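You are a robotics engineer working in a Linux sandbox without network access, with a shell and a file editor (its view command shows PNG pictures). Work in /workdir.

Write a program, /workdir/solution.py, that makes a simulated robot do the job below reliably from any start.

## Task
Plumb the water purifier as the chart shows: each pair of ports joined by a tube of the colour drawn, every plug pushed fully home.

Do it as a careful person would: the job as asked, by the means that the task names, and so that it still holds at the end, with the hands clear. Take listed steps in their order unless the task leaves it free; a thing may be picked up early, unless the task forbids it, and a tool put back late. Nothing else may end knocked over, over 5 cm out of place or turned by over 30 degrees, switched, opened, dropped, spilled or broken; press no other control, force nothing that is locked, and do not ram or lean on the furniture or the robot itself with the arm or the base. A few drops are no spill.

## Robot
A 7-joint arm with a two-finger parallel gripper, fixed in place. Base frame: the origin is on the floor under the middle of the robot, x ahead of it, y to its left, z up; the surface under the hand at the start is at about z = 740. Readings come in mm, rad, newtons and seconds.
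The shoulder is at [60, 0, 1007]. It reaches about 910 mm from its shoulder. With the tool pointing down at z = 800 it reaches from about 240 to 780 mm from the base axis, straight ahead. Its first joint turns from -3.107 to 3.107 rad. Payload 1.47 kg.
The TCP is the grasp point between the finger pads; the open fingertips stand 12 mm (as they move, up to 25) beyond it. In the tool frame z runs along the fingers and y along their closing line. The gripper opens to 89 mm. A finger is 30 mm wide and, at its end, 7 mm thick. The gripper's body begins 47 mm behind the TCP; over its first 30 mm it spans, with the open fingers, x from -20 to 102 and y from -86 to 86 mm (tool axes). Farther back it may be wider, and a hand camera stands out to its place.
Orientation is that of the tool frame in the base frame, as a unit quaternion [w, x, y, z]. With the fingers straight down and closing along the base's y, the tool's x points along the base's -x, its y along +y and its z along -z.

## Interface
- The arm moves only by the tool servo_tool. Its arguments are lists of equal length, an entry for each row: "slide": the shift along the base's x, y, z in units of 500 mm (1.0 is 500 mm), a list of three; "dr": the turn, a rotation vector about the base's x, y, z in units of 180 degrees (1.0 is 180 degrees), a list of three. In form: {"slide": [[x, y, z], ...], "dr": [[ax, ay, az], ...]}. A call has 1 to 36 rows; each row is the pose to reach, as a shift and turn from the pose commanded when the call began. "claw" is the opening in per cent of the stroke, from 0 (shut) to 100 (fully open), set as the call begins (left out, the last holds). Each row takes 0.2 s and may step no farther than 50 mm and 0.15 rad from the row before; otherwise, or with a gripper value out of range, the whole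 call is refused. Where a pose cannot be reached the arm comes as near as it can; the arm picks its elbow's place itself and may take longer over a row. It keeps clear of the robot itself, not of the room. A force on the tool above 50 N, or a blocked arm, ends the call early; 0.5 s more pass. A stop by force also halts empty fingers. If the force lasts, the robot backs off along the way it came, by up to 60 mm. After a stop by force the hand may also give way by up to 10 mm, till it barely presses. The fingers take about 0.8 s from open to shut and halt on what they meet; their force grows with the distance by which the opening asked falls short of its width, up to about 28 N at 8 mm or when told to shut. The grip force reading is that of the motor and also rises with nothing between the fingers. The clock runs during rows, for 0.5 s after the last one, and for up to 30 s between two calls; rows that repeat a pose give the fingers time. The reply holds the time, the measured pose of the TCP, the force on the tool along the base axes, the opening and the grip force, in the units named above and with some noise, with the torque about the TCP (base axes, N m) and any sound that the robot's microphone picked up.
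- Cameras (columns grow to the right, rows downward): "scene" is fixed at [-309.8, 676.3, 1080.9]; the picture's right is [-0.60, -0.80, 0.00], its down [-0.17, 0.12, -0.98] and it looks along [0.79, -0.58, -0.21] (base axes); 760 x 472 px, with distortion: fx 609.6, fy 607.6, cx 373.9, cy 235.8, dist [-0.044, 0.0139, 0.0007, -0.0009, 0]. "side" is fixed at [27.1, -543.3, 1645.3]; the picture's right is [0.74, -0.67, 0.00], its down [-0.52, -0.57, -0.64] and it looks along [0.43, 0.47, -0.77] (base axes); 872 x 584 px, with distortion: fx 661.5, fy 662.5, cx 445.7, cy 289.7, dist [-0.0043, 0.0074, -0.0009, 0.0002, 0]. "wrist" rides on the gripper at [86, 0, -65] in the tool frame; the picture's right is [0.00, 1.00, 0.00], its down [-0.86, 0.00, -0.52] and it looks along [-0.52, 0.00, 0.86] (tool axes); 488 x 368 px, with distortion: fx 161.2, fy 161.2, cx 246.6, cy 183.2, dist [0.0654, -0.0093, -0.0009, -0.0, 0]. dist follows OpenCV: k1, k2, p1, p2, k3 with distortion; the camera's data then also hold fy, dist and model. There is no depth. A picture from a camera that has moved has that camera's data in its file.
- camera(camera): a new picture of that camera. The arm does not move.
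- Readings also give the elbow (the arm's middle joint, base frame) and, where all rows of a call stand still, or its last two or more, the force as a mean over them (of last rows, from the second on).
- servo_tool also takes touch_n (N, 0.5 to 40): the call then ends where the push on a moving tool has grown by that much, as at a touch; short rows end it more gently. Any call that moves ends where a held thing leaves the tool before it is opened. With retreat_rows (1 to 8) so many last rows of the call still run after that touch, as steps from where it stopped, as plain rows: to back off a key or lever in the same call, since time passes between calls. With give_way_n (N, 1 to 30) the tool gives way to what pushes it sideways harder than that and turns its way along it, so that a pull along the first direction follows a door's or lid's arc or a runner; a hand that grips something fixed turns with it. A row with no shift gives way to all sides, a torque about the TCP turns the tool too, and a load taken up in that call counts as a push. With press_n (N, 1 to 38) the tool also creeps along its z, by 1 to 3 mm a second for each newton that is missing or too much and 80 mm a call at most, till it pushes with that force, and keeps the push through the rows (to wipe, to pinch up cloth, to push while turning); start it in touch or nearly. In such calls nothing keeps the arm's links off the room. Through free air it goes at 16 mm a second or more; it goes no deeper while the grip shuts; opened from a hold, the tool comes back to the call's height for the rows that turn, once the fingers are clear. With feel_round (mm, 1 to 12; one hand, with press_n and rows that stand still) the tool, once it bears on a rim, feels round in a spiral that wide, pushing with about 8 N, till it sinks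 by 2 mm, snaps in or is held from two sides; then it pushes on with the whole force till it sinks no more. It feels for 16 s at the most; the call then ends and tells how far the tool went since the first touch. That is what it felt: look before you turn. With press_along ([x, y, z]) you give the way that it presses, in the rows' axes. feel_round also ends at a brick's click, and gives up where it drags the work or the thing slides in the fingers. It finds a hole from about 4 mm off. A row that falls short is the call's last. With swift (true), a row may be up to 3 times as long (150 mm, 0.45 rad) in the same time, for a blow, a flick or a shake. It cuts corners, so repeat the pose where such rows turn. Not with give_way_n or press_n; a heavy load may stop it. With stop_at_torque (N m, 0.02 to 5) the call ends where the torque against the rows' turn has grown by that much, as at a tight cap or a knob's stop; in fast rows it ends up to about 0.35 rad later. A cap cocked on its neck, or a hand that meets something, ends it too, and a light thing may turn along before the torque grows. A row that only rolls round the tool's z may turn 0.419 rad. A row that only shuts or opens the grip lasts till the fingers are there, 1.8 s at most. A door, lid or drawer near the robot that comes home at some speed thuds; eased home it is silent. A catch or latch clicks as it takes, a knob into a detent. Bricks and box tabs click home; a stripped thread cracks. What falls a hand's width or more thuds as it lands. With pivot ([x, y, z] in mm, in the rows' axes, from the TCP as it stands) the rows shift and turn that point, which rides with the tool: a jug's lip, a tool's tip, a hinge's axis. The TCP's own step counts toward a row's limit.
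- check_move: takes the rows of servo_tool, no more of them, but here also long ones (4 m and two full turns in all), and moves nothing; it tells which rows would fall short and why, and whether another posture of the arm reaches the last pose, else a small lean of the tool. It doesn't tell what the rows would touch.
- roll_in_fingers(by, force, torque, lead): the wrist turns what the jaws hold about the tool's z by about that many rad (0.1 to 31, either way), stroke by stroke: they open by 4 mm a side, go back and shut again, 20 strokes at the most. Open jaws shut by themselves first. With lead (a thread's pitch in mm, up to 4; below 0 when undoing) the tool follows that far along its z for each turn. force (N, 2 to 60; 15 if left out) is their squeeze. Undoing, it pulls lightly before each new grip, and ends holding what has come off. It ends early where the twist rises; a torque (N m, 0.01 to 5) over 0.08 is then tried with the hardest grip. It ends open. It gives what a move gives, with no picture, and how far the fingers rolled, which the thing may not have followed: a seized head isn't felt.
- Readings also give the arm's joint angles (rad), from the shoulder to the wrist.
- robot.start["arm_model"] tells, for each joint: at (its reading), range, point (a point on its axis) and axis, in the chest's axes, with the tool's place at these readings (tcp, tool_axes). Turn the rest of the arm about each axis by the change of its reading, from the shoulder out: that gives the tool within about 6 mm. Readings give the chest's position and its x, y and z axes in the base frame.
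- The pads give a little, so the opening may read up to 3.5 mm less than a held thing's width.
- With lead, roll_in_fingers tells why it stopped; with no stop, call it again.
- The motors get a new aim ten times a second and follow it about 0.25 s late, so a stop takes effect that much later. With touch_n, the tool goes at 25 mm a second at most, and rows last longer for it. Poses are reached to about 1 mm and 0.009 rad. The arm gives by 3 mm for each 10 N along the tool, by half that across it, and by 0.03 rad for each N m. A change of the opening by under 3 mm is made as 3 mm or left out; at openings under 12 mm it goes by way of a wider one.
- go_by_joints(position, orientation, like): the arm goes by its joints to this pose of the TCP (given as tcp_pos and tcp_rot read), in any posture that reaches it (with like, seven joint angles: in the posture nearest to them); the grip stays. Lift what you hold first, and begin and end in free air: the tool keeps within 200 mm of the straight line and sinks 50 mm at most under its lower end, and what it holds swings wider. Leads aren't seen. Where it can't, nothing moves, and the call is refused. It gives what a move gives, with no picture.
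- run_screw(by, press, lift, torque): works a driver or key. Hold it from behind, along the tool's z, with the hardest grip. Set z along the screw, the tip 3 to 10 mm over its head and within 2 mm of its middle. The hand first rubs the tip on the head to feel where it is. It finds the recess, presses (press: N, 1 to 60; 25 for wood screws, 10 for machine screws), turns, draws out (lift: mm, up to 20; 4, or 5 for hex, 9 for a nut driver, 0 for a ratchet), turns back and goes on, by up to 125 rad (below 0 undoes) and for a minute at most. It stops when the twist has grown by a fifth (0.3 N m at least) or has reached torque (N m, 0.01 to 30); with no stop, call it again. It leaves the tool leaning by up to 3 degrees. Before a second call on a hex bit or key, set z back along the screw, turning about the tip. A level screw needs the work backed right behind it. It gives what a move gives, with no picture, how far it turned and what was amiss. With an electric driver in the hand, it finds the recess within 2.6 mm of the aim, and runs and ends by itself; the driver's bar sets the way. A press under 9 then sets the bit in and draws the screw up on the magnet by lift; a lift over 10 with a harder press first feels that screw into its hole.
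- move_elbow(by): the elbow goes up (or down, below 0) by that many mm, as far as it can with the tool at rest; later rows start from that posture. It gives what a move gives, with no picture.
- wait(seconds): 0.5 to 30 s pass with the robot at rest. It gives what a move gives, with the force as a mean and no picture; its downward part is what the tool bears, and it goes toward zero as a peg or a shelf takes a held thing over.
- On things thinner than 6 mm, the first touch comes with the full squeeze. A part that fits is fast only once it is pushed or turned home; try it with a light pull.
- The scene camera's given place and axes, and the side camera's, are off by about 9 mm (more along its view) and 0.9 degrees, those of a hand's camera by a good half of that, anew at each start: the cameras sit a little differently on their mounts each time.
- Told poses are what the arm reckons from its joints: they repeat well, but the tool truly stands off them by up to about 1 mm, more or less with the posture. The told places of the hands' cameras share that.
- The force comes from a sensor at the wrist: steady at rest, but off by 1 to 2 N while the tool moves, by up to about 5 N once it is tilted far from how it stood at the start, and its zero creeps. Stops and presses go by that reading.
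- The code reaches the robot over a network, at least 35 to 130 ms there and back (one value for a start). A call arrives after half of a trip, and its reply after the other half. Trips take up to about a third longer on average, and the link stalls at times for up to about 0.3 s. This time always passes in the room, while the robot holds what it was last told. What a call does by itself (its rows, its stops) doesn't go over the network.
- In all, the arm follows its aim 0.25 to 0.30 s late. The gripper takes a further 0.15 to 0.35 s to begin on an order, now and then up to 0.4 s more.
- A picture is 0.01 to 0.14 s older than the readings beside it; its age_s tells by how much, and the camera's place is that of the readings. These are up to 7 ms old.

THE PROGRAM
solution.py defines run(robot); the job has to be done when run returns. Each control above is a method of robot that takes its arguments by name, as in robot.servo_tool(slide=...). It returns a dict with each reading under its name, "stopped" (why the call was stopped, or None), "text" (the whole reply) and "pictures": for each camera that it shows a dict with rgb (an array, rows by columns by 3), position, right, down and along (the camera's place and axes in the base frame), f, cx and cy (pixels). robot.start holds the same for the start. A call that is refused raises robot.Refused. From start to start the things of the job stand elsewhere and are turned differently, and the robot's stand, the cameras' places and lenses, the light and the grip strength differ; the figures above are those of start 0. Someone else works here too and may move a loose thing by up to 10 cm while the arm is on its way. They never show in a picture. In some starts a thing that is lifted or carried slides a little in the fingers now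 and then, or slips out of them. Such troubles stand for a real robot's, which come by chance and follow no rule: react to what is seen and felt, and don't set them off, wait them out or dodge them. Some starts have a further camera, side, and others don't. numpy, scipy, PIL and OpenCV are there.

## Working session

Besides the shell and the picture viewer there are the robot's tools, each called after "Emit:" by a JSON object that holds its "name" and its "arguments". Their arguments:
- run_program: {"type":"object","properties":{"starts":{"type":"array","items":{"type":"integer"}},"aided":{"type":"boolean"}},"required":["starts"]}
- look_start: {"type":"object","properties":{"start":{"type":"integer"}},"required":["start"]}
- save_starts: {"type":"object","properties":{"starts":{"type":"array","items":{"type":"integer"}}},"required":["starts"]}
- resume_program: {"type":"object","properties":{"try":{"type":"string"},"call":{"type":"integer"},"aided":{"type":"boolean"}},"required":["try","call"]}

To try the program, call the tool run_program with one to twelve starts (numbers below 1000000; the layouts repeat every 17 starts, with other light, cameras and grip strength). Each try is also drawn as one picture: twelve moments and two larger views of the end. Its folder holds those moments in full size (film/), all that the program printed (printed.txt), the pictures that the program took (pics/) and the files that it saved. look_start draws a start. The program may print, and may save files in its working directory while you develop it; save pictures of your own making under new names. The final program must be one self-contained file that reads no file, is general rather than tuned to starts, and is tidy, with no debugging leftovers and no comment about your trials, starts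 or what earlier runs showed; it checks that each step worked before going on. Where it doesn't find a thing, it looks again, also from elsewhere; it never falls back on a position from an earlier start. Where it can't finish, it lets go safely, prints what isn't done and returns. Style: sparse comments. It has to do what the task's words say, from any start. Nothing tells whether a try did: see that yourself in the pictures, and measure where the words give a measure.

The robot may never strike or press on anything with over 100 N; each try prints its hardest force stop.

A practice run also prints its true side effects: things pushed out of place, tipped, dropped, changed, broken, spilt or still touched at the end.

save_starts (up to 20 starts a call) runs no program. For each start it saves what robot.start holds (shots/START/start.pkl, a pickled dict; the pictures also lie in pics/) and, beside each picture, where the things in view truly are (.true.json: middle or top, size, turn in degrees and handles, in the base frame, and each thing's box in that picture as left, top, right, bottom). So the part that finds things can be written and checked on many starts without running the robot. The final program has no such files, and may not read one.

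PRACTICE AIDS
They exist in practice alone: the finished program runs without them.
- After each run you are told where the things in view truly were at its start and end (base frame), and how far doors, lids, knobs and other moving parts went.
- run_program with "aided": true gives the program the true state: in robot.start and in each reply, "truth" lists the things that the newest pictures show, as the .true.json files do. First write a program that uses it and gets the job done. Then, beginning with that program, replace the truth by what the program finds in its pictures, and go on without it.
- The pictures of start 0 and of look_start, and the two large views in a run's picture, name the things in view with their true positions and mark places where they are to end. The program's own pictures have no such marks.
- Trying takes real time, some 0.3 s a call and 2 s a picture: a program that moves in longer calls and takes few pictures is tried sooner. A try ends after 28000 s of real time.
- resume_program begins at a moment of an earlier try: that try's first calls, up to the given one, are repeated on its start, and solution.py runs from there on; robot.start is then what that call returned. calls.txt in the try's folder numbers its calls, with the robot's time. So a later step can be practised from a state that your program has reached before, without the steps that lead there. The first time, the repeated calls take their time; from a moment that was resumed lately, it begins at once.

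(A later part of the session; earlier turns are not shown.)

```bash
cd /workdir && cat src/e_job.py
```

```text
# The chart: colour, the port that takes the first plug, the port that takes the second.
LINKS = (("black", "DRAIN", "RESTRICTOR OUT"), ("black", "WASTE", "RESTRICTOR IN"),
         ("white", "SEDIMENT OUT", "CARBON IN"), ("blue", "MEMBRANE OUT", "TASTE IN"),
         ("red", "SEDIMENT IN", "SUPPLY"), ("white", "CARBON OUT", "PUMP IN"),
         ("white", "MEMBRANE IN", "PUMP OUT"), ("blue", "TASTE OUT", "FAUCET"))
# The tube at the first port of each pair would bar the hand's way to the second.
ONLY_AFTER = {"SEDIMENT OUT": "DRAIN", "MEMBRANE OUT": "WASTE"}

# A plug is held by the fingers' corner, slanting across them, so that it can be both
# lifted off the table and pushed straight down.
SLANT = 50 * DEG
UPRIGHT = SLANT - 90 * DEG
HELD_STEM = np.array([np.cos(SLANT), 0, np.sin(SLANT)])
HELD_DEPTH = np.array([np.sin(SLANT), 0, -np.cos(SLANT)])
CORNER, FINGERTIP = np.array([-15.0, 0, 25]), np.array([0.0, 0, 25])
TABLE_GRIP = CORNER + 3 * HELD_STEM + 6 * HELD_DEPTH
AIR_GRIP = CORNER + 2 * HELD_STEM + 9 * HELD_DEPTH
TO_TIP = SLEEVE / 2 + STEM
CARRY_TILT = -20 * DEG
# The point of the fingers that bears on a plug's shoulder, and their tilt: flat, or with an edge.
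PUSHES = (((-3, 0, 25), -20 * DEG), ((13.5, 0, 25), -30 * DEG))
TAP_STEP, NO_TOUCH = 2.3, 9.0
DOWN = [0, 0, -1]

# Ways to raise a plug from the table: whether it turns at once, and how far ahead and outward it moves.
SWINGS = list(itertools.product((1, 0), (0, -90, 90), (0, 70, 140)))

Fetch = collections.namedtuple("Fetch", "cost link heading centre stem grip opening swing")


def claw_for(opening):
    return float(min(100, opening / 0.888))


def pushing_pose(port, heading, attempt=0):
    point, tilt = PUSHES[attempt % 2]
    return pose_with(point, port + (SLEEVE + 9 + 1.5 * attempt) * UP, heading, tilt, heading)


class Job:
    def __init__(self, robot):
        self.robot, self.arm, self.posture = robot, Arm(robot), Posture(robot.start)
        plate, views = find_ports(self.arm)
        self.room = Room(plate)
        self.set_plate(plate)
        self.palette = Palette(views, self.ports)
        for view in views:
            view.maps = self.palette.maps(view, 0.3)
            self.room.take_in(view)
        self.height = self.room.centre[2] + 165
        self.todo, self.begun = list(LINKS), []
        self.plugged, self.home = {}, set()
        self.misses, self.bad_headings, self.tries = [], [], collections.Counter()
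        self.inspected = False

    # The purifier stands loose on the table

    def set_plate(self, plate):
        self.plate, self.ports = plate, dict(zip(PORTS, places_of(plate)))
        self.room.set_ports(self.ports)

    def inspect(self):
        """Looks over all ports: the plate may have slid, and a port whose hole shows has lost its plug."""
        holes = np.zeros((0, 3))
        for side in (1, -1):
            middle = self.room.centre + side * 160 * self.room.left
            self.travel(self.posture.tucked(pose_with(CAMERA, middle + 280 * UP, self.inward(middle) + np.pi, 14 * DEG)), claw=100)
            holes = np.vstack([holes, find_holes(self.arm.look(), middle, 230, 170)])
        if len(holes):
            self.set_plate(slid_plate(self.plate, holes, np.array([0.5 if name in self.plugged else 1 for name in PORTS])))
            for name in [name for name in self.plugged if span(self.ports[name] - holes).min() < 2.5]:
                print("a plug has come out of", name)
                self.forget(name)
        self.inspected = True

    def forget(self, name):
        del self.plugged[name]
        self.home.discard(name)

    # Moving about

    def look(self, blur=0.3):
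        view = self.arm.look()
        view.maps = self.palette.maps(view, blur)
        return view

    def joints(self):
        return np.array(self.arm.reply["joint angles"], float)

    def slack(self, poses):
        return self.posture.along(self.joints(), poses, self.room)

    def in_reach(self, poses):
        stride = -(-len(poses) // 36)
        return "would fall short" not in self.robot.check_move(**self.arm.rows(poses[::-stride][::-1])[1])["text"]

    def go(self, poses, **options):
        stopped = self.arm.follow(poses, **options)
        if stopped or np.linalg.norm(self.arm.tcp - poses[-1][:3]) > 6:
            raise Setback(f"a move ended early: {stopped}")

    def ways_to(self, start, goal, **spacing):
        """Paths that pass over everything on the table, the shortest first."""
        hand = hand_points(89)
        for height, pulled_in in itertools.product((self.height, self.height + 70), (0, 1)):
            corners = [self.posture.tucked(np.r_[pose[:2], max(pose[2], height), pose[3:]]) for pose in (start, goal)]
            if pulled_in:
                middle = (corners[0] + corners[1]) / 2
                corners.insert(1, np.r_[middle[:2] * 480 / span(middle), middle[2:4], 0])
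            aloft = self.posture.through(corners, **spacing)
            if self.room.gap(corners[:1] + aloft, hand, self.room.chart) > 5:
                yield ([start] + self.posture.through([start, corners[0]], **spacing) + aloft
                       + self.posture.through([corners[-1], goal], **spacing))

    def travel(self, goal, **options):
        for attempt in range(3):
            if attempt:
                self.rise(inward=attempt > 1)
                self.straighten(always=True)
            for way in self.ways_to(self.arm.pose, goal, step=70, turn=0.22):
                if self.slack(way) > 0:
                    return self.go(way[1:] + way[-1:], swift=True, **options)
        raise Setback("no way to a pose")

    def rise(self, inward=False):
        pose, side = self.arm.pose, bearing(self.arm.pose)
        corners = [pose, self.posture.tucked(np.r_[pose[:2], max(pose[2], self.height), pose[3:]])]
        if inward:
            corners.append(np.r_[450 * level(side) + (self.height + 30) * UP, np.clip(pose[3], side - 2.5, side + 2.5), 0])
        self.arm.follow(self.posture.through(corners))

    def straighten(self, always=False):
        """Brings the elbow back on top, since it wanders as the hand turns."""
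        joints = self.posture.upright(self.arm.pose)
        if joints is not None and np.abs(joints - self.joints()).max() > (0.1 if always else 0.55):
            self.arm.repose(joints)

    def side_of(self, point):
        return np.sign((point - self.room.centre) @ self.room.left)

    def inward(self, point):
        return bearing(self.room.left * -self.side_of(point))

    # Choosing a tube

    def side_view(self, side, attempt):
        ahead, out, above = ((20, 345, 255), (20, 440, 255), (-50, 290, 255), (120, 330, 275))[attempt % 4]
        spot = self.room.centre + ahead * self.room.ahead + side * out * self.room.left
        for nearer in (0, 50, 100, 150):
            pose = pose_with(CAMERA, spot - nearer * level(bearing(spot)) + UP * above,
                             bearing(self.room.left * side), 14 * DEG)
            if self.posture.ease(pose) > 0.4:
                break
        return spot, pose

    def view_side(self, side, attempt):
        spot, pose = self.side_view(side, attempt)
        self.travel(pose, claw=100)
        self.straighten()
        view = self.look()
        self.room.take_in(view)
        colours = {COLOURS.index(link[0]) for link in self.todo}
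        grid = Grid(np.r_[spot[:2], self.room.table + 7], 330, 260, 1.5)
        return [tube for tube in lying_tubes(view, grid, colours, self.room)
                if tube.whole or attempt or self.room.on_plate(tube.line)]

    def grips(self, centre, stem, clutter):
        """Ways to take a lying plug for plugging in, as (cost, pose, opening), the best first."""
        options = []
        for askew, opening in ((0, 30), (0, 21), (10, 27), (-10, 27), (20, 31), (-20, 31)):
            pose = pose_with(TABLE_GRIP, centre, bearing(stem) + askew * DEG, SLANT)
            fixed = self.room.gap([pose, self.hover(pose)], hand_points(opening), self.room.solid)
            loose = min(self.room.gap([pose], hand_points(w), clutter) for w in (14, opening))
            if fixed > 4 and loose > 0.5:
                cost = 0.4 * abs(askew) + (opening < 25) + max(0, 12 - fixed) + 3 * max(0, 4 - loose)
                cost += 0.5 * max(0, 10 - self.room.gap([pose], hand_points(opening), self.room.arches))
                options.append((cost, pose, opening))
        return sorted(options, key=lambda option: option[0])

    def hover(self, pose):
        return self.posture.tucked(shifted(pose, 50 * UP - 55 * np.sin(pose[4]) * level(pose[3])), 625)

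    def crowding(self, port, heading, grip):
        """What it costs to work at a port with this heading, for the finished tubes in the way and for failures."""
        poses = [pose_with(grip, port + UP * 17, heading, UPRIGHT), pushing_pose(port - UP * 7, heading)]
        if self.room.gap(poses, hand_points(25), self.room.chart) < 10:
            return 1000
        hand = hand_points(20)
        gaps = [self.room.gap(poses, hand[k::8], self.room.arches) for k in range(8)]
        failures = sum(ramp(abs(wrap(heading - bad)), 30 * DEG, 0) for at, bad in self.bad_headings if span(port - at) < 1)
        return np.mean([3 * max(0, 12 - gap) for gap in gaps]) + 12 * failures

    def ways_in(self, link):
        """The best (cost, link, heading) for a first plug. The tube then droops away from the hand."""
        options, turns = [], (0, 15, -15, 30, -30, 45, -45) + (180,) * (link[0] in ("red", "blue"))
        for swapped, turn in itertools.product((0, 1), turns):
            order = (link[0], link[1 + swapped], link[2 - swapped])
            port = self.ports[order[1]]
            heading = self.inward(port) + turn * DEG
            options.append((self.crowding(port, heading, TABLE_GRIP) + 0.35 * abs(turn) + 12 * swapped, order, heading))
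        ways = []
        for cost, order, heading in sorted(options):
            if len(ways) > 1 and cost > sorted(ways)[1][0]:
                break
            port = self.ports[order[1]]
            ease = self.posture.ease(pose_with(TABLE_GRIP, port + TO_TIP * UP, heading, UPRIGHT))
            cost += 120 * max(0, 0.2 - ease) + self.second_cost(order, port - 181 * level(heading) + 71 * UP,
                                                              unit(-level(heading) - 0.37 * UP))
            if ease > 0 and cost < 500:
                ways.append((cost, order, heading))
        return sorted(ways)[:2]

    def carry_path(self, grip, port, heading, swing):
        """From a lying plug to above its port. The stem keeps a lean while it turns, so that the tube trails."""
        early, ahead, out = swing
        beside = self.room.centre + self.side_of(grip[:3]) * 290 * self.room.left - 30 * self.room.ahead
        beside = (beside + grip[:3]) / 2 + ahead * self.room.ahead + self.side_of(grip[:3]) * out * self.room.left
        lifted = self.posture.tucked(shifted(grip, 55 * UP + 10 * level(grip[3])), 625)
        near = pose_with(TABLE_GRIP, port + (TO_TIP + 14) * UP, heading, UPRIGHT)
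        raised = grip[3] + np.clip(near[3] - grip[3], -70 * DEG, 70 * DEG) * early
        turned = near[3] + np.clip(raised - near[3], -70 * DEG, 70 * DEG)
        aloft = [pose_with(TABLE_GRIP, np.r_[place[:2], self.height + 10], turn, CARRY_TILT, turn)
                 for place, turn in ((beside, raised), (beside, turned), (port, near[3]))] + [shifted(near, 90 * UP)]
        corners = [grip, lifted] + [self.posture.tucked(pose) for pose in aloft] + [near]
        return [self.posture.through(pair) for pair in zip(corners, corners[1:])]

    def snagging(self, poses):
        """What it costs that the tube, which hangs until its plug is raised, sweeps near other things."""
        points = []
        for pose in poses:
            slope = 0.65 * (SLANT - pose[4]) - 50 * DEG
            for heading in (pose[3], (pose[3] + poses[0][3]) / 2):
                way = UP * np.sin(slope) - level(heading) * np.cos(slope)
                points.append(point_of(pose, TABLE_GRIP) + np.arange(60, 230, 20)[:, None] * way)
        return sum(weight * max(0, 30 - self.room.gap_of(np.array(points), prisms))
                   for weight, prisms in ((2.5, self.room.arches), (0.4, self.room.board)))

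    def overhang(self, poses):
        """What it costs that the carried tube reaches out over the table's edge."""
        middles = np.array([point_of(pose, TABLE_GRIP) - 115 * level(pose[3]) for pose in poses])
        return 100 * ramp(self.room.inside[self.room.cells(middles)], 60, 10).mean()

    def plan_fetch(self, tube, ways_in, clutter, budget):
        options = []
        for centre, stem, clarity in zip(tube.plugs, tube.stems, tube.clarity):
            doubt = 25 * sum(span(centre - miss) < 12 for miss in self.misses) + 20 * max(0, 1 - clarity)
            for (cost, pose, opening), (extra, link, heading) in itertools.product(self.grips(centre, stem, clutter), ways_in):
                turn = abs(pose_with(TABLE_GRIP, self.ports[link[1]], heading, UPRIGHT)[3] - pose[3])
                cost += doubt + extra - ways_in[0][0]
                if clarity > 0.6 and cost < 60:
                    cost += 70 * ramp(turn, 2.3, 3.5)
                    options += [Fetch(cost + 3 * (1 - swing[0]) + np.hypot(*swing[1:]) / 30, link, heading, centre, stem,
                                      pose, opening, swing) for swing in SWINGS]
        best = None
        for plan in sorted(options, key=lambda option: option.cost):
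            if plan.cost > budget:
                break
            legs = self.carry_path(plan.grip, self.ports[plan.link[1]], plan.heading, plan.swing)
            cost = plan.cost + self.snagging(legs[0] + legs[1]) + self.overhang(sum(legs[1:], []))
            if cost > budget or self.room.gap(sum(legs[:4], []), hand_points(14)) < 4:
                continue
            for way in self.ways_to(self.arm.pose, self.hover(plan.grip), step=70, turn=0.22):
                slack = self.slack(way + between(way[-1], plan.grip) + sum(legs, []))
                if slack > 0:
                    cost += 40 * max(0, 0.25 - slack)
                    if cost < budget:
                        best, budget = plan._replace(cost=cost), cost
                    break
        return best

    def choose(self, tubes, patient):
        """The tube to take next and the plan for it; no plan if it has to be laid elsewhere first."""
        choices, ways = [], {}
        for tube in tubes:
            links = [link for link in self.todo if link[0] == COLOURS[tube.colour]]
            near = [link for link in links if self.side_of(self.ports[link[1]]) == self.side_of(tube.plugs[0])]
            for link in near or links:
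                cost = 2 * self.todo.index(link) + 100 * tube.covered + 30 * (tube.clarity.min() < 0.45)
                early = patient and any(ONLY_AFTER.get(link[1]) in other for other in self.todo)
                stuck, missed = self.room.on_plate(tube.line), sum(span(tube.line - miss).min() < 12 for miss in self.misses)
< truncated lines 281-481 >
... name, grip):
        heading, snaps = self.arm.pose[3], self.arm.snaps
        for attempt, aside in enumerate((0, 0, 0, 2.2, -2.2)):
            tip, hole = self.sight(self.ports[name], grip)
            spot = hole + aside * level(heading + np.pi / 2)
            ahead = self.feel_for_mouth(tip, spot, heading) if attempt else -0.5
            if ahead is not None and self.press_in(self.aim(tip, spot, heading, ahead), unsure=not attempt):
                self.plugged[name], self.inspected = heading, False
                self.home |= {name} if self.arm.snaps > snaps else set()
                return
            self.go(self.arm.route(shifted(self.aim(tip, hole, heading), 14 * UP)))
        self.bad_headings.append((self.ports[name], heading))
        raise Setback("the plug did not go in")

    def push_home(self, name):
        """Closes round the tube and pushes on the plug's shoulder until the plug has snapped in and is right down."""
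        arm, snaps = self.arm, self.arm.snaps - (name in self.home)
        for attempt in range(3):
            arm.rest(1, claw=claw_for(26))
            arm.sync()
            arm.move(shifted(arm.pose, 3 * UP), pushing_pose(self.ports[name], self.plugged[name], attempt))
            arm.rest(1, claw=0)
            if arm.width < 2.5:
                self.forget(name)
                raise Setback("the plug is not in its port")
            if arm.width > 9:
                continue
            for force, rows in ((22, 7), (31, 4), (38, 6)):
                if force < 35 or arm.snaps == snaps:
                    arm.rest(rows, press_n=force, press_along=DOWN, give_way_n=1)
            for _ in range(5):
                if arm.snaps == snaps and 25 < arm.force[2] < 47:
                    arm.follow([shifted(arm.pose, np.r_[0.1 * arm.force[:2], -1.3])] * 2)
            arm.rest(5, press_n=3, press_along=DOWN, give_way_n=1)
            if arm.snaps > snaps:
                self.home.add(name)
                return

    def finish_plug(self, name):
        arm = self.arm
        self.push_home(name)
        arm.rest(1, claw=claw_for(30))
        arm.sync()
        arm.move(shifted(arm.pose, 22 * UP + 32 * level(arm.pose[3])))

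    def push_again(self, name):
        heading = self.plugged[name]
        self.travel(shifted(pushing_pose(self.ports[name], heading), 15 * UP + 45 * level(heading)), claw=claw_for(30))
        self.finish_plug(name)

    def first_plug(self, plan):
        link = plan.link
        self.misses.append(plan.centre)
        self.travel(self.hover(plan.grip), claw=claw_for(plan.opening))
        found, way = self.find_again(COLOURS.index(link[0]), plan.centre, plan.stem)
        grip = pose_with(TABLE_GRIP, found, plan.grip[3] + bearing(way) - bearing(plan.stem), SLANT, plan.grip[3])
        path = sum(self.carry_path(grip, self.ports[link[1]], plan.heading, plan.swing), [])
        if not self.in_reach([grip] + path):
            self.misses.pop()
            self.bad_headings += [(self.ports[link[1]], plan.heading)] * 4
            raise Setback("the arm cannot follow the way to the port")
        self.close_on(grip, plan.opening, 11, 16.5)
        try:
            self.go(path)
            self.seat(link[1], TABLE_GRIP)
        except Setback:
            self.back_along([shifted(grip, 6 * UP)] + path)
            raise
        self.misses.pop()
        self.begun.append(link)
        self.finish_plug(link[1])

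    def back_along(self, path):
        """Takes a plug that is still in the fingers back to where it came from."""
        if self.arm.width > 2.5:
            nearest = np.argmin(np.linalg.norm((np.array(path) - self.arm.pose) * [1, 1, 1, 200, 200], axis=1))
            self.arm.move(*path[nearest::-1])

    # The second plug

    def find_free_end(self, link):
        """The free plug of a standing tube, and whether views from all round agree on it."""
        port, colour, views, best = self.ports[link[1]], COLOURS.index(link[0]), [], (None, None, 0)
        for turn, beyond, above, tilt in ((0, 100, 310, 16), (0, 260, 230, -10), (180, 100, 310, 16), (90, 130, 270, 10),
                                          (-90, 130, 270, 10)):
            heading = self.plugged[link[1]] + np.pi + turn * DEG
            pose = self.posture.tucked(pose_with(CAMERA, port + beyond * level(heading) + above * UP, heading, tilt * DEG))
            if self.posture.ease(pose) > 0.1 and self.room.gap([pose], hand_points(89)) > 20:
                self.travel(pose, claw=100)
                self.straighten()
                view = self.look()
                view.blank(view.maps[COLOURS.index("white")], self.room.cartridges)
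                views.append(view)
                best = max(best, standing_tube([view], colour, port, self.misses), key=lambda fit: fit[2])
                if best[2] > 2.3 and self.tries[link] == 1:
                    return *best[:2], False
        if len(views) > 2 and (joint := standing_tube(views, colour, port))[2] > 1.1:
            return *joint[:2], True
        if best[2] > 1.7:
            return *best[:2], False
        for start in (10, -10):
            self.steer(link[1], self.plugged[link[1]] + start * DEG)
        raise Setback("the tube's free end was not found")

    def air_grip(self, port, centre, stem, near=None):
        heading = bearing(stem + 0.6 * stem[2] ** 2 * level(bearing(centre - port)))
        return pose_with(AIR_GRIP, centre, heading, SLANT + np.arctan2(stem[2], stem @ level(heading)), near)

    def stereo_views(self, grip):
        """Two poses that show the plug which `grip` would take, from its tube's side and from across."""
        places = point_of(grip, [AIR_GRIP + along * HELD_STEM + off * HELD_DEPTH for along, off in ((-142, 156), (-35, 170))])
        return [max((pose_with(CAMERA, place, grip[3], grip[4] + lean * DEG, grip[3]) for lean in (0, 15, -8)),
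                    key=lambda pose: min(self.posture.ease(pose), 0.3)) for place in places]

    def lead_in(self, start, grip):
        return self.posture.through([start, np.r_[point_of(grip, 25 * HELD_DEPTH), grip[3:]], grip], step=25)

    def arch_path(self, grip, first, second, heading):
        """Swings the held plug round the first port and over, stem down, to above the second."""
        start = point_of(grip, AIR_GRIP)
        swing = wrap(bearing(second - first) - bearing(start - first))
        near = pose_with(AIR_GRIP, second + (TO_TIP + 14) * UP, heading, UPRIGHT, heading)
        limit = max(620, *(np.linalg.norm(self.posture.stretch(pose)) for pose in (grip, near)))
        count = int(max(12, np.hypot(heading - grip[3], UPRIGHT - grip[4]) / 0.11, abs(swing) / 0.1))
        corners = [grip]
        for u in np.arange(1, count + 1) / count:
            radius = span(start - first) + (span(second - first) - span(start - first)) * u
            at = first + radius * level(bearing(start - first) + swing * u)
            at[2] = start[2] + (second[2] + 100 - start[2]) * u + 45 * np.sin(np.pi * u)
            angles = grip[3:] + (near[3:] - grip[3:]) * u
            corners.append(self.posture.tucked(pose_with(AIR_GRIP, at, *angles, angles[0]), limit))
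        return self.posture.through(corners + [near], step=25)

    def plan_arch(self, link, joints, lead):
        """The cost and the path to the second port that twists the tube least and keeps clear of the others."""
        grip, first, second = lead[-1], self.ports[link[1]], self.ports[link[2]]
        untwisted = grip[3] + 2 * wrap(bearing(second - first) - bearing(point_of(grip, AIR_GRIP) - first))
        options, best = [], (np.inf, None)
        for heading in bearing(second) + np.arange(-165, 166, 15) * DEG:
            over_own = max(0, np.cos(heading - bearing(first - second)) - 0.1)
            options.append((8 * (heading - untwisted) ** 2 + 60 * over_own + self.crowding(second, heading, AIR_GRIP), heading))
        if self.room.gap(lead, hand_points(50)) > 4 and self.posture.along(joints, lead, self.room) > 0:
            for cost, heading in sorted(options):
                if cost < min(best[0], 200):
                    path = self.arch_path(grip, first, second, heading)
                    slack = self.posture.along(joints, lead + path, self.room)
                    if slack > 0 and self.room.gap(path, hand_points(14)) > 4:
                        best = min(best, (cost + 40 * max(0, 0.15 - slack), path), key=lambda plan: plan[0])
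        return best

    def second_cost(self, link, centre, stem):
        """What it will cost to take a free plug from this place to its port."""
        grip = self.air_grip(self.ports[link[1]], centre, stem)
        views = self.stereo_views(grip)
        joints = self.posture.upright(views[0])
        if joints is None:
            return np.inf
        return self.plan_arch(link, joints, between(*views) + self.lead_in(views[1], grip))[0]

    def steer(self, name, start):
        """With the shut fingers, pushes a standing tube round its port from the bearing `start` to its due side."""
        port, goal = self.ports[name], self.plugged[name] + np.pi
        turn = wrap(goal - start)
        for radius, tilt in itertools.product((90, 65, 45), (0, 20, -20)):
            bearings = start + np.sign(turn) * np.arange(-52 / radius, abs(turn), 8 * DEG)
            path = [pose_with(FINGERTIP, port + radius * level(b) + 58 * UP, bearing(port), tilt * DEG) for b in bearings]
            if (min(map(self.posture.ease, path)) > 0.1 and self.room.gap(path, hand_points(0)) > 8
                    and self.room.gap(path, hand_points(0), self.room.arches) > 1):
                self.travel(self.posture.tucked(shifted(path[0], 80 * UP)), claw=0)
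                self.arm.move(*path, path[-1], touch_n=5)
                self.arm.rest(15)
                return self.rise()

    def close_in_air(self):
        """Closes on a free plug, and anew if it then sits too far forward or back in the fingers."""
        arm, offset = self.arm, 0
        for attempt in range(3):
            if attempt:
                arm.rest(1, claw=claw_for(36))
                self.go(arm.route(shifted(arm.pose, np.clip(offset, -9, 9) * axes_of(*arm.pose[3:]) @ HELD_STEM)))
            arm.rest(1, claw=0)
            if not 11 < arm.width < 16.5:
                raise Setback(f"the fingers closed to {arm.width:.0f} mm")
            offset = (held_plug(arm.look(), AIR_GRIP, HELD_STEM) - AIR_GRIP) @ HELD_STEM
            if -3.7 < offset < 5:
                return

    def second_plug(self, link):
        arm, colour, first = self.arm, COLOURS.index(link[0]), self.ports[link[1]]
        centre, stem, agreed = self.find_free_end(link)
        astray = abs(wrap(bearing(first - centre) - self.plugged[link[1]])) / DEG
        if astray > 110 or astray > 20 and (self.tries[link] % 3 == 0 or self.second_cost(link, centre, stem) > 80):
            self.steer(link[1], bearing(centre - first))
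            raise Setback("the tube's free end had swung out of reach")
        self.misses.append(centre)
        views = []
        for k in range(2):
            pose = self.stereo_views(self.air_grip(first, centre, stem, arm.pose[3] if views else None))[k]
            if views:
                self.go(arm.route(pose))
            else:
                self.travel(pose)
                self.straighten(always=True)
            views.append(self.look(0.8))
            *found, clarity = hanging_plug(views, colour, first, centre, stem)
            if not agreed and clarity < 1.05:
                raise Setback("the free plug was not seen clearly")
            if not agreed or k and clarity > 1.4:
                centre, stem = found
        grip = self.air_grip(first, centre, stem, arm.pose[3])
        lead = self.lead_in(arm.pose, grip)
        _, path = self.plan_arch(link, self.joints(), lead)
        if not path or not self.in_reach(lead + path):
            self.bad_headings += [(self.ports[link[2]], path[-1][3])] * 3 if path else []
            raise Setback("no way to bend the tube to its second port")
        self.go(lead, claw=claw_for(50))
        self.close_in_air()
        self.misses.pop()
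        try:
            self.go(path)
            self.seat(link[2], AIR_GRIP)
        except Setback:
            self.back_along([grip] + path)
            raise
        self.finish_plug(link[2])

    # The whole job

    def recover(self, setback):
        print("retrying:", setback)
        self.arm.sync()
        self.arm.rest(1, claw=claw_for(max(32, self.arm.width)))
        self.arm.move(shifted(self.arm.pose, 25 * axes_of(*self.arm.pose[3:]) @ HELD_DEPTH))
        self.rise()

    def fetch(self, side):
        tubes = self.view_side(side, (self.tries[side] - 1) // 2)
        tube, plan = self.choose(tubes, patient=self.tries[side] < 9)
        if plan:
            self.tries.update(link for link in LINKS if plan.link[1] in link)
            self.first_plug(plan)
            self.tries[side] = self.tries[plan.link] = 0
        elif tube:
            self.lay_out(tube, [other for other in tubes if other is not tube])

    def steps(self):
        """What remains to be done, as (rank, method, argument): begun work first, unless it keeps failing."""
        self.begun = [link if link[1] in self.plugged else (link[0], link[2], link[1])
                      for link in self.begun if set(link) & set(self.plugged)]
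        self.todo = [link for link in LINKS if not set(link) & set(self.plugged)]
        self.room.set_tubes(self.plugged, [link for link in self.begun if link[2] in self.plugged])
        steps = [(2 * self.tries[name] - 4, self.push_again, name) for name in self.plugged if name not in self.home]
        steps += [(self.tries[link] - 5, self.second_plug, link) for link in self.begun if link[2] not in self.plugged]
        sides = [self.side_of(self.ports[link[1]]) for link in self.todo]
        if sides:
            steps += [(self.tries[side] / 2 + 1.2 * (side != sides[0]) + 2 * (side not in sides), self.fetch, side)
                      for side in (-1, 1)]
        return [step for step in steps if step[0] < 6]

    def attempt(self, method, *arguments):
        try:
            method(*arguments)
        except (Setback, self.robot.Refused) as setback:
            self.recover(setback)
            return False
        return True

    def work(self):
        while steps := self.steps():
            _, method, argument = min(steps, key=lambda step: step[0])
            self.tries[argument] += 1
            if not self.attempt(method, argument) or not self.steps():
                self.attempt(self.inspect)
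        self.rise()
        for link in LINKS:
            if not set(link[1:]) <= self.home:
                print("not done: the {} tube from {} to {}".format(*link))


def run(robot):
    try:
        Job(robot).work()
    except Setback as setback:
        print("the job is not done:", setback)
```

```bash
cd /workdir && cat src/c_tubes.py
```

```text
COLOURS = ("red", "white", "blue", "black")
STEM, SLEEVE, TUBE = 15.0, 26.0, 208.0
SLEEVE_RADIUS, TUBE_RADIUS = 7.0, 3.2


class Palette:
    """Tells the tubes' colours from the table's, whatever the exposure and the light."""

    def __init__(self, views, ports):
        places = np.array(list(ports.values()))
        rings = (places[:, None] + 7.2 * level(np.arange(12) * 30 * DEG)).reshape(-1, 3)
        around = Grid(places.mean(0) - UP * POST_HEIGHT, 110, 360, 10).points
        around = around[np.abs(around[..., 1] - places[:, 1].mean()) > 250]
        whites, tables = [], []
        for view in views:
            ring, table = (view.sample(view.rgb, p)[view.sample(view.clear, p) > 0.9] for p in (rings, around))
            if len(ring) > 40 and len(table) > 100:
                white = np.median(ring, 0)
                whites.append(white / white[1])
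                tables.append(np.median(table, 0) / white)
        self.white, self.table = np.median(whites, 0), np.median(tables, 0)

    def maps(self, view, blur):
        """How much each pixel is like each tube colour, a plug's grey stem and the bare table."""
        def bareness(rgb):
            tint = np.log((rgb + 0.02) / (self.table + 0.02))
            return ramp(np.hypot(tint[..., 0] - tint[..., 1], tint[..., 2] - tint[..., 1]), 0.17, 0.07)

        rgb = cv2.GaussianBlur(view.rgb, (0, 0), 0.5) / (200 * self.white).astype(np.float32)
        bare = (bareness(rgb) > 0.3) & (view.clear > 0)
        if bare.sum() > 2000:
            rgb = rgb * (self.table / np.median(rgb[bare], 0))
        table = bareness(rgb) * view.clear
        light = rgb[..., 1] / self.table[1]
        weight = table * np.minimum(light, 1) ** 4
        light = (cv2.blur(weight * light, (27, 27)) + 0.01) / (cv2.blur(weight, (27, 27)) + 0.01)
        r, g, b = np.moveaxis(rgb / light[..., None], -1, 0)
        red_of_table, _, blue_of_table = self.table / self.table[1]
        red = ramp((r - red_of_table * g) / (r + 0.1), 0.1, 0.5)
        blue = ramp((b - r) / (b + 0.1), 0.06, 0.5)
        grey = ramp((b + 0.01) / (g + 0.01), blue_of_table + 0.06, 0.97) * ramp(red + blue, 0.5, 0.1)
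        white = grey * ramp(g, 0.4, 0.75)
        black = ramp(np.maximum(r, b), 0.68, 0.36) * (0.7 + 0.3 * grey) * ramp(red + blue, 0.8, 0.3)
        stem = grey * ramp(g, 0.25, 0.42)
        return [cv2.GaussianBlur((m * view.clear).astype(np.float32), (0, 0), blur)
                for m in (red, white, blue, black, stem, table)]


STEM_MAP, TABLE_MAP = 4, 5
# Stations along a plug, from the sleeve's middle toward the tip: place, offset, map, weight.
PLUG_PATTERN = np.array(
    [(u, v, 0, 1 / 25) for u in (-11, -6, 0, 6, 11) for v in (-5.5, -3, 0, 3, 5.5)]
    + [(u, v, 0, -0.5 / 10) for u in (-10, -5, 0, 5, 10) for v in (-9.5, 9.5)]
    + [(u, v, 0, -0.5 / 12) for u in (-19, -15.5, 15.5) for v in (-6.5, 6.5)] * 2
    + [(u, v, 0, 0.25 / 6) for u in (-17, -23, -29) for v in (-1.2, 1.2)]
    + [(u, v, 0, -0.25 / 6) for u in (-24, -29, -34) for v in (-6.5, 6.5)]
    + [(u, v, 1, 0.35 / 8) for u in (16, 19, 22, 25.5) for v in (-1.5, 1.5)]
    + [(u, v, 1, -0.2 / 6) for u in (18, 22, 26) for v in (-6, 6)]
    + [(u, v, 1, -0.15 / 4) for u in (31, 35) for v in (-1.5, 1.5)])


def across(view, points, tangents):
    return unit(np.cross(tangents, points - view.place) + 1e-9)


def on_plug(view, centres, stems, u, v):
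    """Points that show at these stations of plugs with these sleeve middles and stem directions."""
    slant = np.abs((unit(centres - view.place) * stems).sum(-1, keepdims=True))
    rim = np.interp(u, (-13, 13, 28), (-1, 1, 0.45)) * np.sqrt(np.maximum(SLEEVE_RADIUS ** 2 - v * v, 0))
    along = u + rim * np.minimum(slant / np.sqrt(1.001 - slant ** 2), 1.5)
    return (centres[..., None, :] + along[..., None] * stems[..., None, :]
            + v[:, None] * across(view, centres, stems)[..., None, :])


def plug_match(view, colour, centres, stems):
    """How well these plugs match the view; 1.6 at best."""
    u, v, kind, weight = PLUG_PATTERN.T
    values = view.sample(np.dstack([view.maps[colour], view.maps[STEM_MAP]]), on_plug(view, centres, stems, u, v))
    return np.where(kind > 0, values[..., 1], values[..., 0]) @ weight


def shoulder_match(view, centres, stems):
    """How much the tone changes from sleeve to stem, which does not depend on the background."""
    sleeve, stem = (np.log(view.sample(view.rgb, on_plug(view, centres, stems, u, np.array([-1.5, 0, 1.5]))) + 12).mean(-2)
                    for u in (11.4, 14.6))
    return ramp(np.linalg.norm(sleeve - stem, axis=-1), 0, 0.5)


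def tube_match(view, colour, points):
    """How much of a ridge of the colour the view shows at each point of these curves."""
    side = across(view, points, np.gradient(points, axis=-2))
    left, middle, right = (view.sample(view.maps[colour], points + v * side) for v in (-7, 0, 7))
    return middle - 0.3 * (left + right) - 0.4 * np.minimum(left, right)


def best_of(score, guess, spread, rounds=7, count=160):
    """Cross-entropy search: narrows a cloud of guesses onto the best score."""
    random = np.random.default_rng(0)
    best, cloud = np.array(guess, float), guess + spread * random.normal(size=(count, len(guess)))
    for _ in range(rounds):
        cloud[0] = best
        values = score(cloud)
        elite = cloud[np.argsort(-values)[:count // 8]]
        best, top = elite[0], values.max()
        mix = random.normal(size=(count, len(elite))) / np.sqrt(len(elite))
        cloud = (best + elite.mean(0)) / 2 + 1.15 * mix @ (elite - elite.mean(0))
        cloud += 0.02 * spread * random.normal(size=cloud.shape)
    return best, top


def plug_candidates(view, grid, colour, least=0.6):
    """Places and headings at which a plug may lie on the grid's level."""
    maps = view.sample(np.dstack([view.maps[colour], view.maps[STEM_MAP]]), grid.points)
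    reach = int(40 / grid.pitch) + 1
    u, v, kind, weight = PLUG_PATTERN.T
    cells = np.argwhere(cv2.blur(maps[..., 0], (5, 5)) > 0.4)
    padded = np.pad(maps, ((reach, reach), (reach, reach), (0, 0)))
    score, heading = np.zeros(grid.shape), np.zeros(grid.shape)
    for angle in np.arange(36) * 10 * DEG:
        steps = (u[:, None] * level(angle) + v[:, None] * level(angle + np.pi / 2)) / grid.pitch
        i, j = (np.rint(steps[:, k]).astype(int) + cells[:, k:k + 1] + reach for k in (0, 1))
        value = padded[i, j, kind.astype(int)] @ weight
        better = value > score[tuple(cells.T)]
        score[tuple(cells[better].T)], heading[tuple(cells[better].T)] = value[better], angle
    peaks = np.argwhere((score == ndimage.maximum_filter(score, 7)) & (score > least))
    peaks = peaks[np.argsort(-score[tuple(peaks.T)])[:10]]
    return [(grid.at(cell), heading[tuple(cell)]) for cell in peaks]


def bent(centre, headings, pitches):
    """Tubes that leave a plug at `centre`; the angles give the way of each of 21 pieces and the far plug."""
    ways = level(headings) * np.cos(pitches)[..., None] + UP * np.sin(pitches)[..., None]
    lengths = np.r_[SLEEVE / 2, np.full(20, TUBE / 20), SLEEVE / 2]
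    points = centre[..., None, :] + np.cumsum(ways * lengths[:, None], -2)
    return points[..., :-1, :], points[..., -1, :], ways


def bends(knots):
    """Spreads angles given at evenly spaced knots over the pieces of a tube."""
    at = np.r_[0, (np.arange(20) + 0.5) / 20, 1] * (knots.shape[-1] - 1)
    return knots @ np.maximum(0, 1 - np.abs(at - np.arange(knots.shape[-1])[:, None]))


class Tube:
    def __init__(self, colour, curve, plugs, stems, clarity, score):
        self.colour, self.curve, self.plugs, self.stems = colour, curve, plugs, stems
        self.clarity, self.score = clarity, score
        self.whole, self.covered, self.covering = True, 0.0, 0.0
        knots = np.vstack([plugs[0] + 28 * stems[0], curve, plugs[1] + 28 * stems[1]])
        length = np.r_[0, np.cumsum(span(np.diff(knots, axis=0)))]
        self.line = np.stack([np.interp(np.linspace(0, length[-1], 146), length, k) for k in knots.T], -1)


def trace(view, colour, centre, heading):
    """Follows a lying tube from a plug to its other end."""
    def shape(x):
        headings = bends(heading + np.pi + np.cumsum(x[:, 2:], 1))
        near = centre + np.c_[x[:, :2], np.zeros(len(x))]
        curve, far, ways = bent(near, headings, 0 * headings)
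        return curve - 2 * UP, np.stack([near, far], 1), np.stack([-ways[:, 0], ways[:, -1]], 1)

    def score(x):
        curve, plugs, stems = shape(x)
        stiffness = 0.05 * (np.diff(x[:, 3:]) ** 2).sum(1) + 0.03 * (x[:, 3:] ** 2).sum(1)
        return 2 * tube_match(view, colour, curve).mean(1) + plug_match(view, colour, plugs, stems).sum(1) / 2 - stiffness

    x, value = best_of(score, np.zeros(7), np.array([1, 1, 0.12, 0.2, 0.2, 0.2, 0.2]), rounds=9, count=320)
    curve, plugs, stems = (part[0] for part in shape(x[None]))
    return Tube(colour, curve, plugs, stems, plug_match(view, colour, plugs, stems), value)


def lying_tubes(view, grid, colours, room):
    """The tubes that lie on the table: first those seen whole, then those of which one end shows."""
    found = [trace(view, colour, *place) for colour in colours for place in plug_candidates(view, grid, colour)]
    tubes = []
    for whole, tube in itertools.product((True, False), sorted(found, key=lambda t: -t.score)):
        own = view.sample(view.clear, tube.curve) > 0.9
        for other in tubes:
            own &= span(tube.curve[:, None] - other.line[None]).min(1) > 6
        shown = view.sample(view.clear, tube.plugs + 10 * tube.stems) > 0.9
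        if not whole:
            own[6:], shown[1] = False, False
        line = np.vstack([tube.plugs[0] + np.arange(20, -1, -5)[:, None] * tube.stems[0], tube.curve])
        side = across(view, line, np.gradient(line, axis=0))
        beside = [view.sample(view.maps[TABLE_MAP], line + v * side) for v in (-14, 14)]
        on_table = np.max(beside, 0)[5:][own].mean() if whole and own.any() else np.min(beside, 0)[:5].mean()
        shares_plug = any(span(tube.plugs[:, None] - other.plugs[None]).min() < 9 for other in tubes)
        if (own.sum() >= (8 if whole else 5) and not shares_plug and shown.any() and tube.clarity[shown].min() > 0.45
                and tube.clarity[shown].max() > 0.8 and on_table > 0.5 and room.margin[room.cells(tube.plugs[0])] > 3
                and np.percentile(tube_match(view, tube.colour, tube.curve)[own], 25) > 0.2):
            tube.whole = whole
            tubes.append(tube)
    for tube, other in itertools.permutations(tubes, 2):
        apart = span(tube.line[:, None] - other.line[None]).min(1)
        if apart.min() < 3:
            mine, theirs = (view.sample(view.maps[t.colour], tube.line[apart < 3]).mean() for t in (tube, other))
            below = 0.4 if tube.colour == other.colour else float(theirs + 0.15 * (tube.colour != 3) > mine)
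            tube.covered += below
            other.covering += below
    return tubes


def lying_plug(view, colour, centre, stem):
    """Refines a lying plug's place from close by."""
    def shape(x):
        return centre + np.c_[x[:, :2], np.zeros(len(x))], level(bearing(stem) + x[:, 2])

    def score(x):
        centres, stems = shape(x)
        return plug_match(view, colour, centres, stems) - 0.001 * (x[:, :2] ** 2).sum(1) - x[:, 2] ** 2

    x, clarity = best_of(score, np.zeros(3), np.array([3, 3, 0.1]))
    return *(part[0] for part in shape(x[None])), clarity


def held_plug(view, centre, stem):
    """Where the sleeve's middle shows between the fingers; both arguments and the result are in the tool's frame."""
    def tones(along, beside):
        points = centre + along[..., None] * stem + beside[..., None] * np.array([0, 1, 0])
        return np.log(view.sample(view.rgb, view.tcp + (points + 5 * np.cross([0, 1, 0], stem)) @ view.tool.T) + 12)

    middles, (along, beside) = np.arange(-3, 3.1, 0.2), np.mgrid[-10:12:2.0, 1:18:0.5]
    middle = min(middles, key=lambda y: np.abs(tones(along, y + beside) - tones(along, y - beside)).mean())
    along, shifts = np.arange(-36, 36.1, 0.5), np.arange(-18, 18.1, 0.5)
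    slopes = ndimage.gaussian_filter1d(tones(along, middle + np.array([[-5.3], [-4.5], [4.5], [5.3]])), 1.2, 1, order=1)
    edges = np.interp(shifts + np.arange(-13, 14)[:, None], along, np.linalg.norm(slopes, axis=-1).mean(0))
    score = np.sqrt(edges[0] * edges[-1]) + 0.3 * (edges[0] + edges[-1]) - edges[3:-3].mean(0) - 1e-4 * shifts ** 2
    return centre + shifts[np.argmax(score)] * stem + [0, middle, 0]


def swung(points, about, angles):
    """Turns each row of points about the upright through `about`."""
    shape = (-1,) + (1,) * (points.ndim - 2)
    turn = np.exp(1j * angles).reshape(shape) * ((points - about)[..., 0] + 1j * (points - about)[..., 1])
    return np.stack([about[0] + turn.real, about[1] + turn.imag, points[..., 2]], -1)


def standing_tube(views, colour, port, misses=()):
    """The free plug of a tube that rises from a port; it droops, or curls if it has been bent, to any side."""
    droop = 90 * DEG - 110 * DEG * (1 - np.linspace(1, 0, 6) ** 1.8)
    curl = 90 * DEG - 175 * DEG * (1 - np.linspace(1, 0, 6) ** 1.2) - droop

    def shape(x):
        headings = x[:, :1] + bends(np.c_[np.zeros(len(x)), x[:, 2:4]])
        pitches = bends(droop + x[:, 1:2] * curl) + bends(np.c_[np.zeros(len(x)), x[:, 4:]])
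        curve, far, ways = bent(np.tile(port + UP * SLEEVE / 2, (len(x), 1)), headings, pitches)
        return curve, far, ways[:, -1]

    def score(x):
        curve, far, stem = shape(x)
        prior = (x[:, 2:] ** 2) @ [0.5, 0.3, 1, 1, 0.5] + (x[:, 6] - x[:, 5]) ** 2
        prior += 0.2 * np.abs(x[:, 1]) + 3 * (x[:, 1] - np.clip(x[:, 1], 0, 1.1)) ** 2
        prior += sum(0.4 * (np.linalg.norm(far - miss, axis=1) < 30) for miss in misses)
        return np.mean([2 * tube_match(view, colour, curve[:, 3:]).mean(1) + plug_match(view, colour, far, stem)
                        for view in views], 0) - prior

    sides, curls = np.arange(0, 360, 1.5) * DEG, np.arange(-0.15, 1.3, 0.15)
    scan = np.array([score(np.c_[sides, np.tile([c, 0, 0, 0, 0, 0], (len(sides), 1))]) for c in curls])
    peaks = np.argwhere(scan == ndimage.maximum_filter(scan, (5, 15), mode=("nearest", "wrap")))
    peaks = {tuple(peak) for peak in peaks[np.argsort(-scan[tuple(peaks.T)])[:5]]} | {(i, np.argmax(scan[i])) for i in (1, 4, 7)}
    spread = np.array([0.08, 0.1, 0.15, 0.25, 0.1, 0.1, 0.12])
    x, value = max((best_of(score, np.r_[sides[j], curls[i], np.zeros(5)], spread, rounds=10, count=320) for i, j in peaks),
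                   key=lambda fit: fit[1])
    curve, far, stem = (part[0] for part in shape(x[None]))
    return far, stem, value


def dip_at(offset):
    """How steeply a free plug points down at this offset from the port that holds its tube."""
    return (19.3 + 0.8 * (181 - span(offset)) + 0.4 * (72.5 - offset[..., 2])) * DEG


def hanging_plug(views, colour, port, centre, stem):
    """Triangulates a free plug, which may swing round the port between views; gives it as last seen."""
    out = level(bearing(centre - port))
    side = np.cross(UP, out)
    frame = np.array([stem, side, np.cross(stem, side)])

    def shape(x):
        centres = centre + x[:, :3] @ frame
        dip = (dip_at(centres - port) + x[:, 4])[:, None]
        return centres, unit(out * np.cos(dip) - UP * np.sin(dip) + (stem @ side + x[:, 3:4]) * side)

    def score(x):
        centres, stems = shape(x)
        total = -(x[:, :5] ** 2) @ [1e-4, 2e-5, 1e-4, 0.5, np.interp(span(centre - port), (173, 179), (0.8, 8))]
        for k, view in enumerate(views):
            drift = x[:, 5 + k] if k < len(views) - 1 else np.zeros(len(x))
            at, way = swung(centres, port, drift), swung(stems, np.zeros(3), drift)
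            neck = at[:, None] - np.arange(20, 50, 7)[:, None] * way[:, None]
            total += plug_match(view, colour, at, way) + 0.3 * shoulder_match(view, at, way)
            total += 0.4 * tube_match(view, colour, neck).mean(1) - 2 * drift ** 2
        return total / len(views)

    spread = np.r_[7, 9, 7, 0.08, 0.08, np.full(len(views) - 1, 0.04)]
    x, _ = best_of(score, 0 * spread, spread, rounds=8, count=600)
    x, clarity = best_of(score, x, spread / 4, rounds=8, count=300)
    return *(part[0] for part in shape(x[None])), clarity
```

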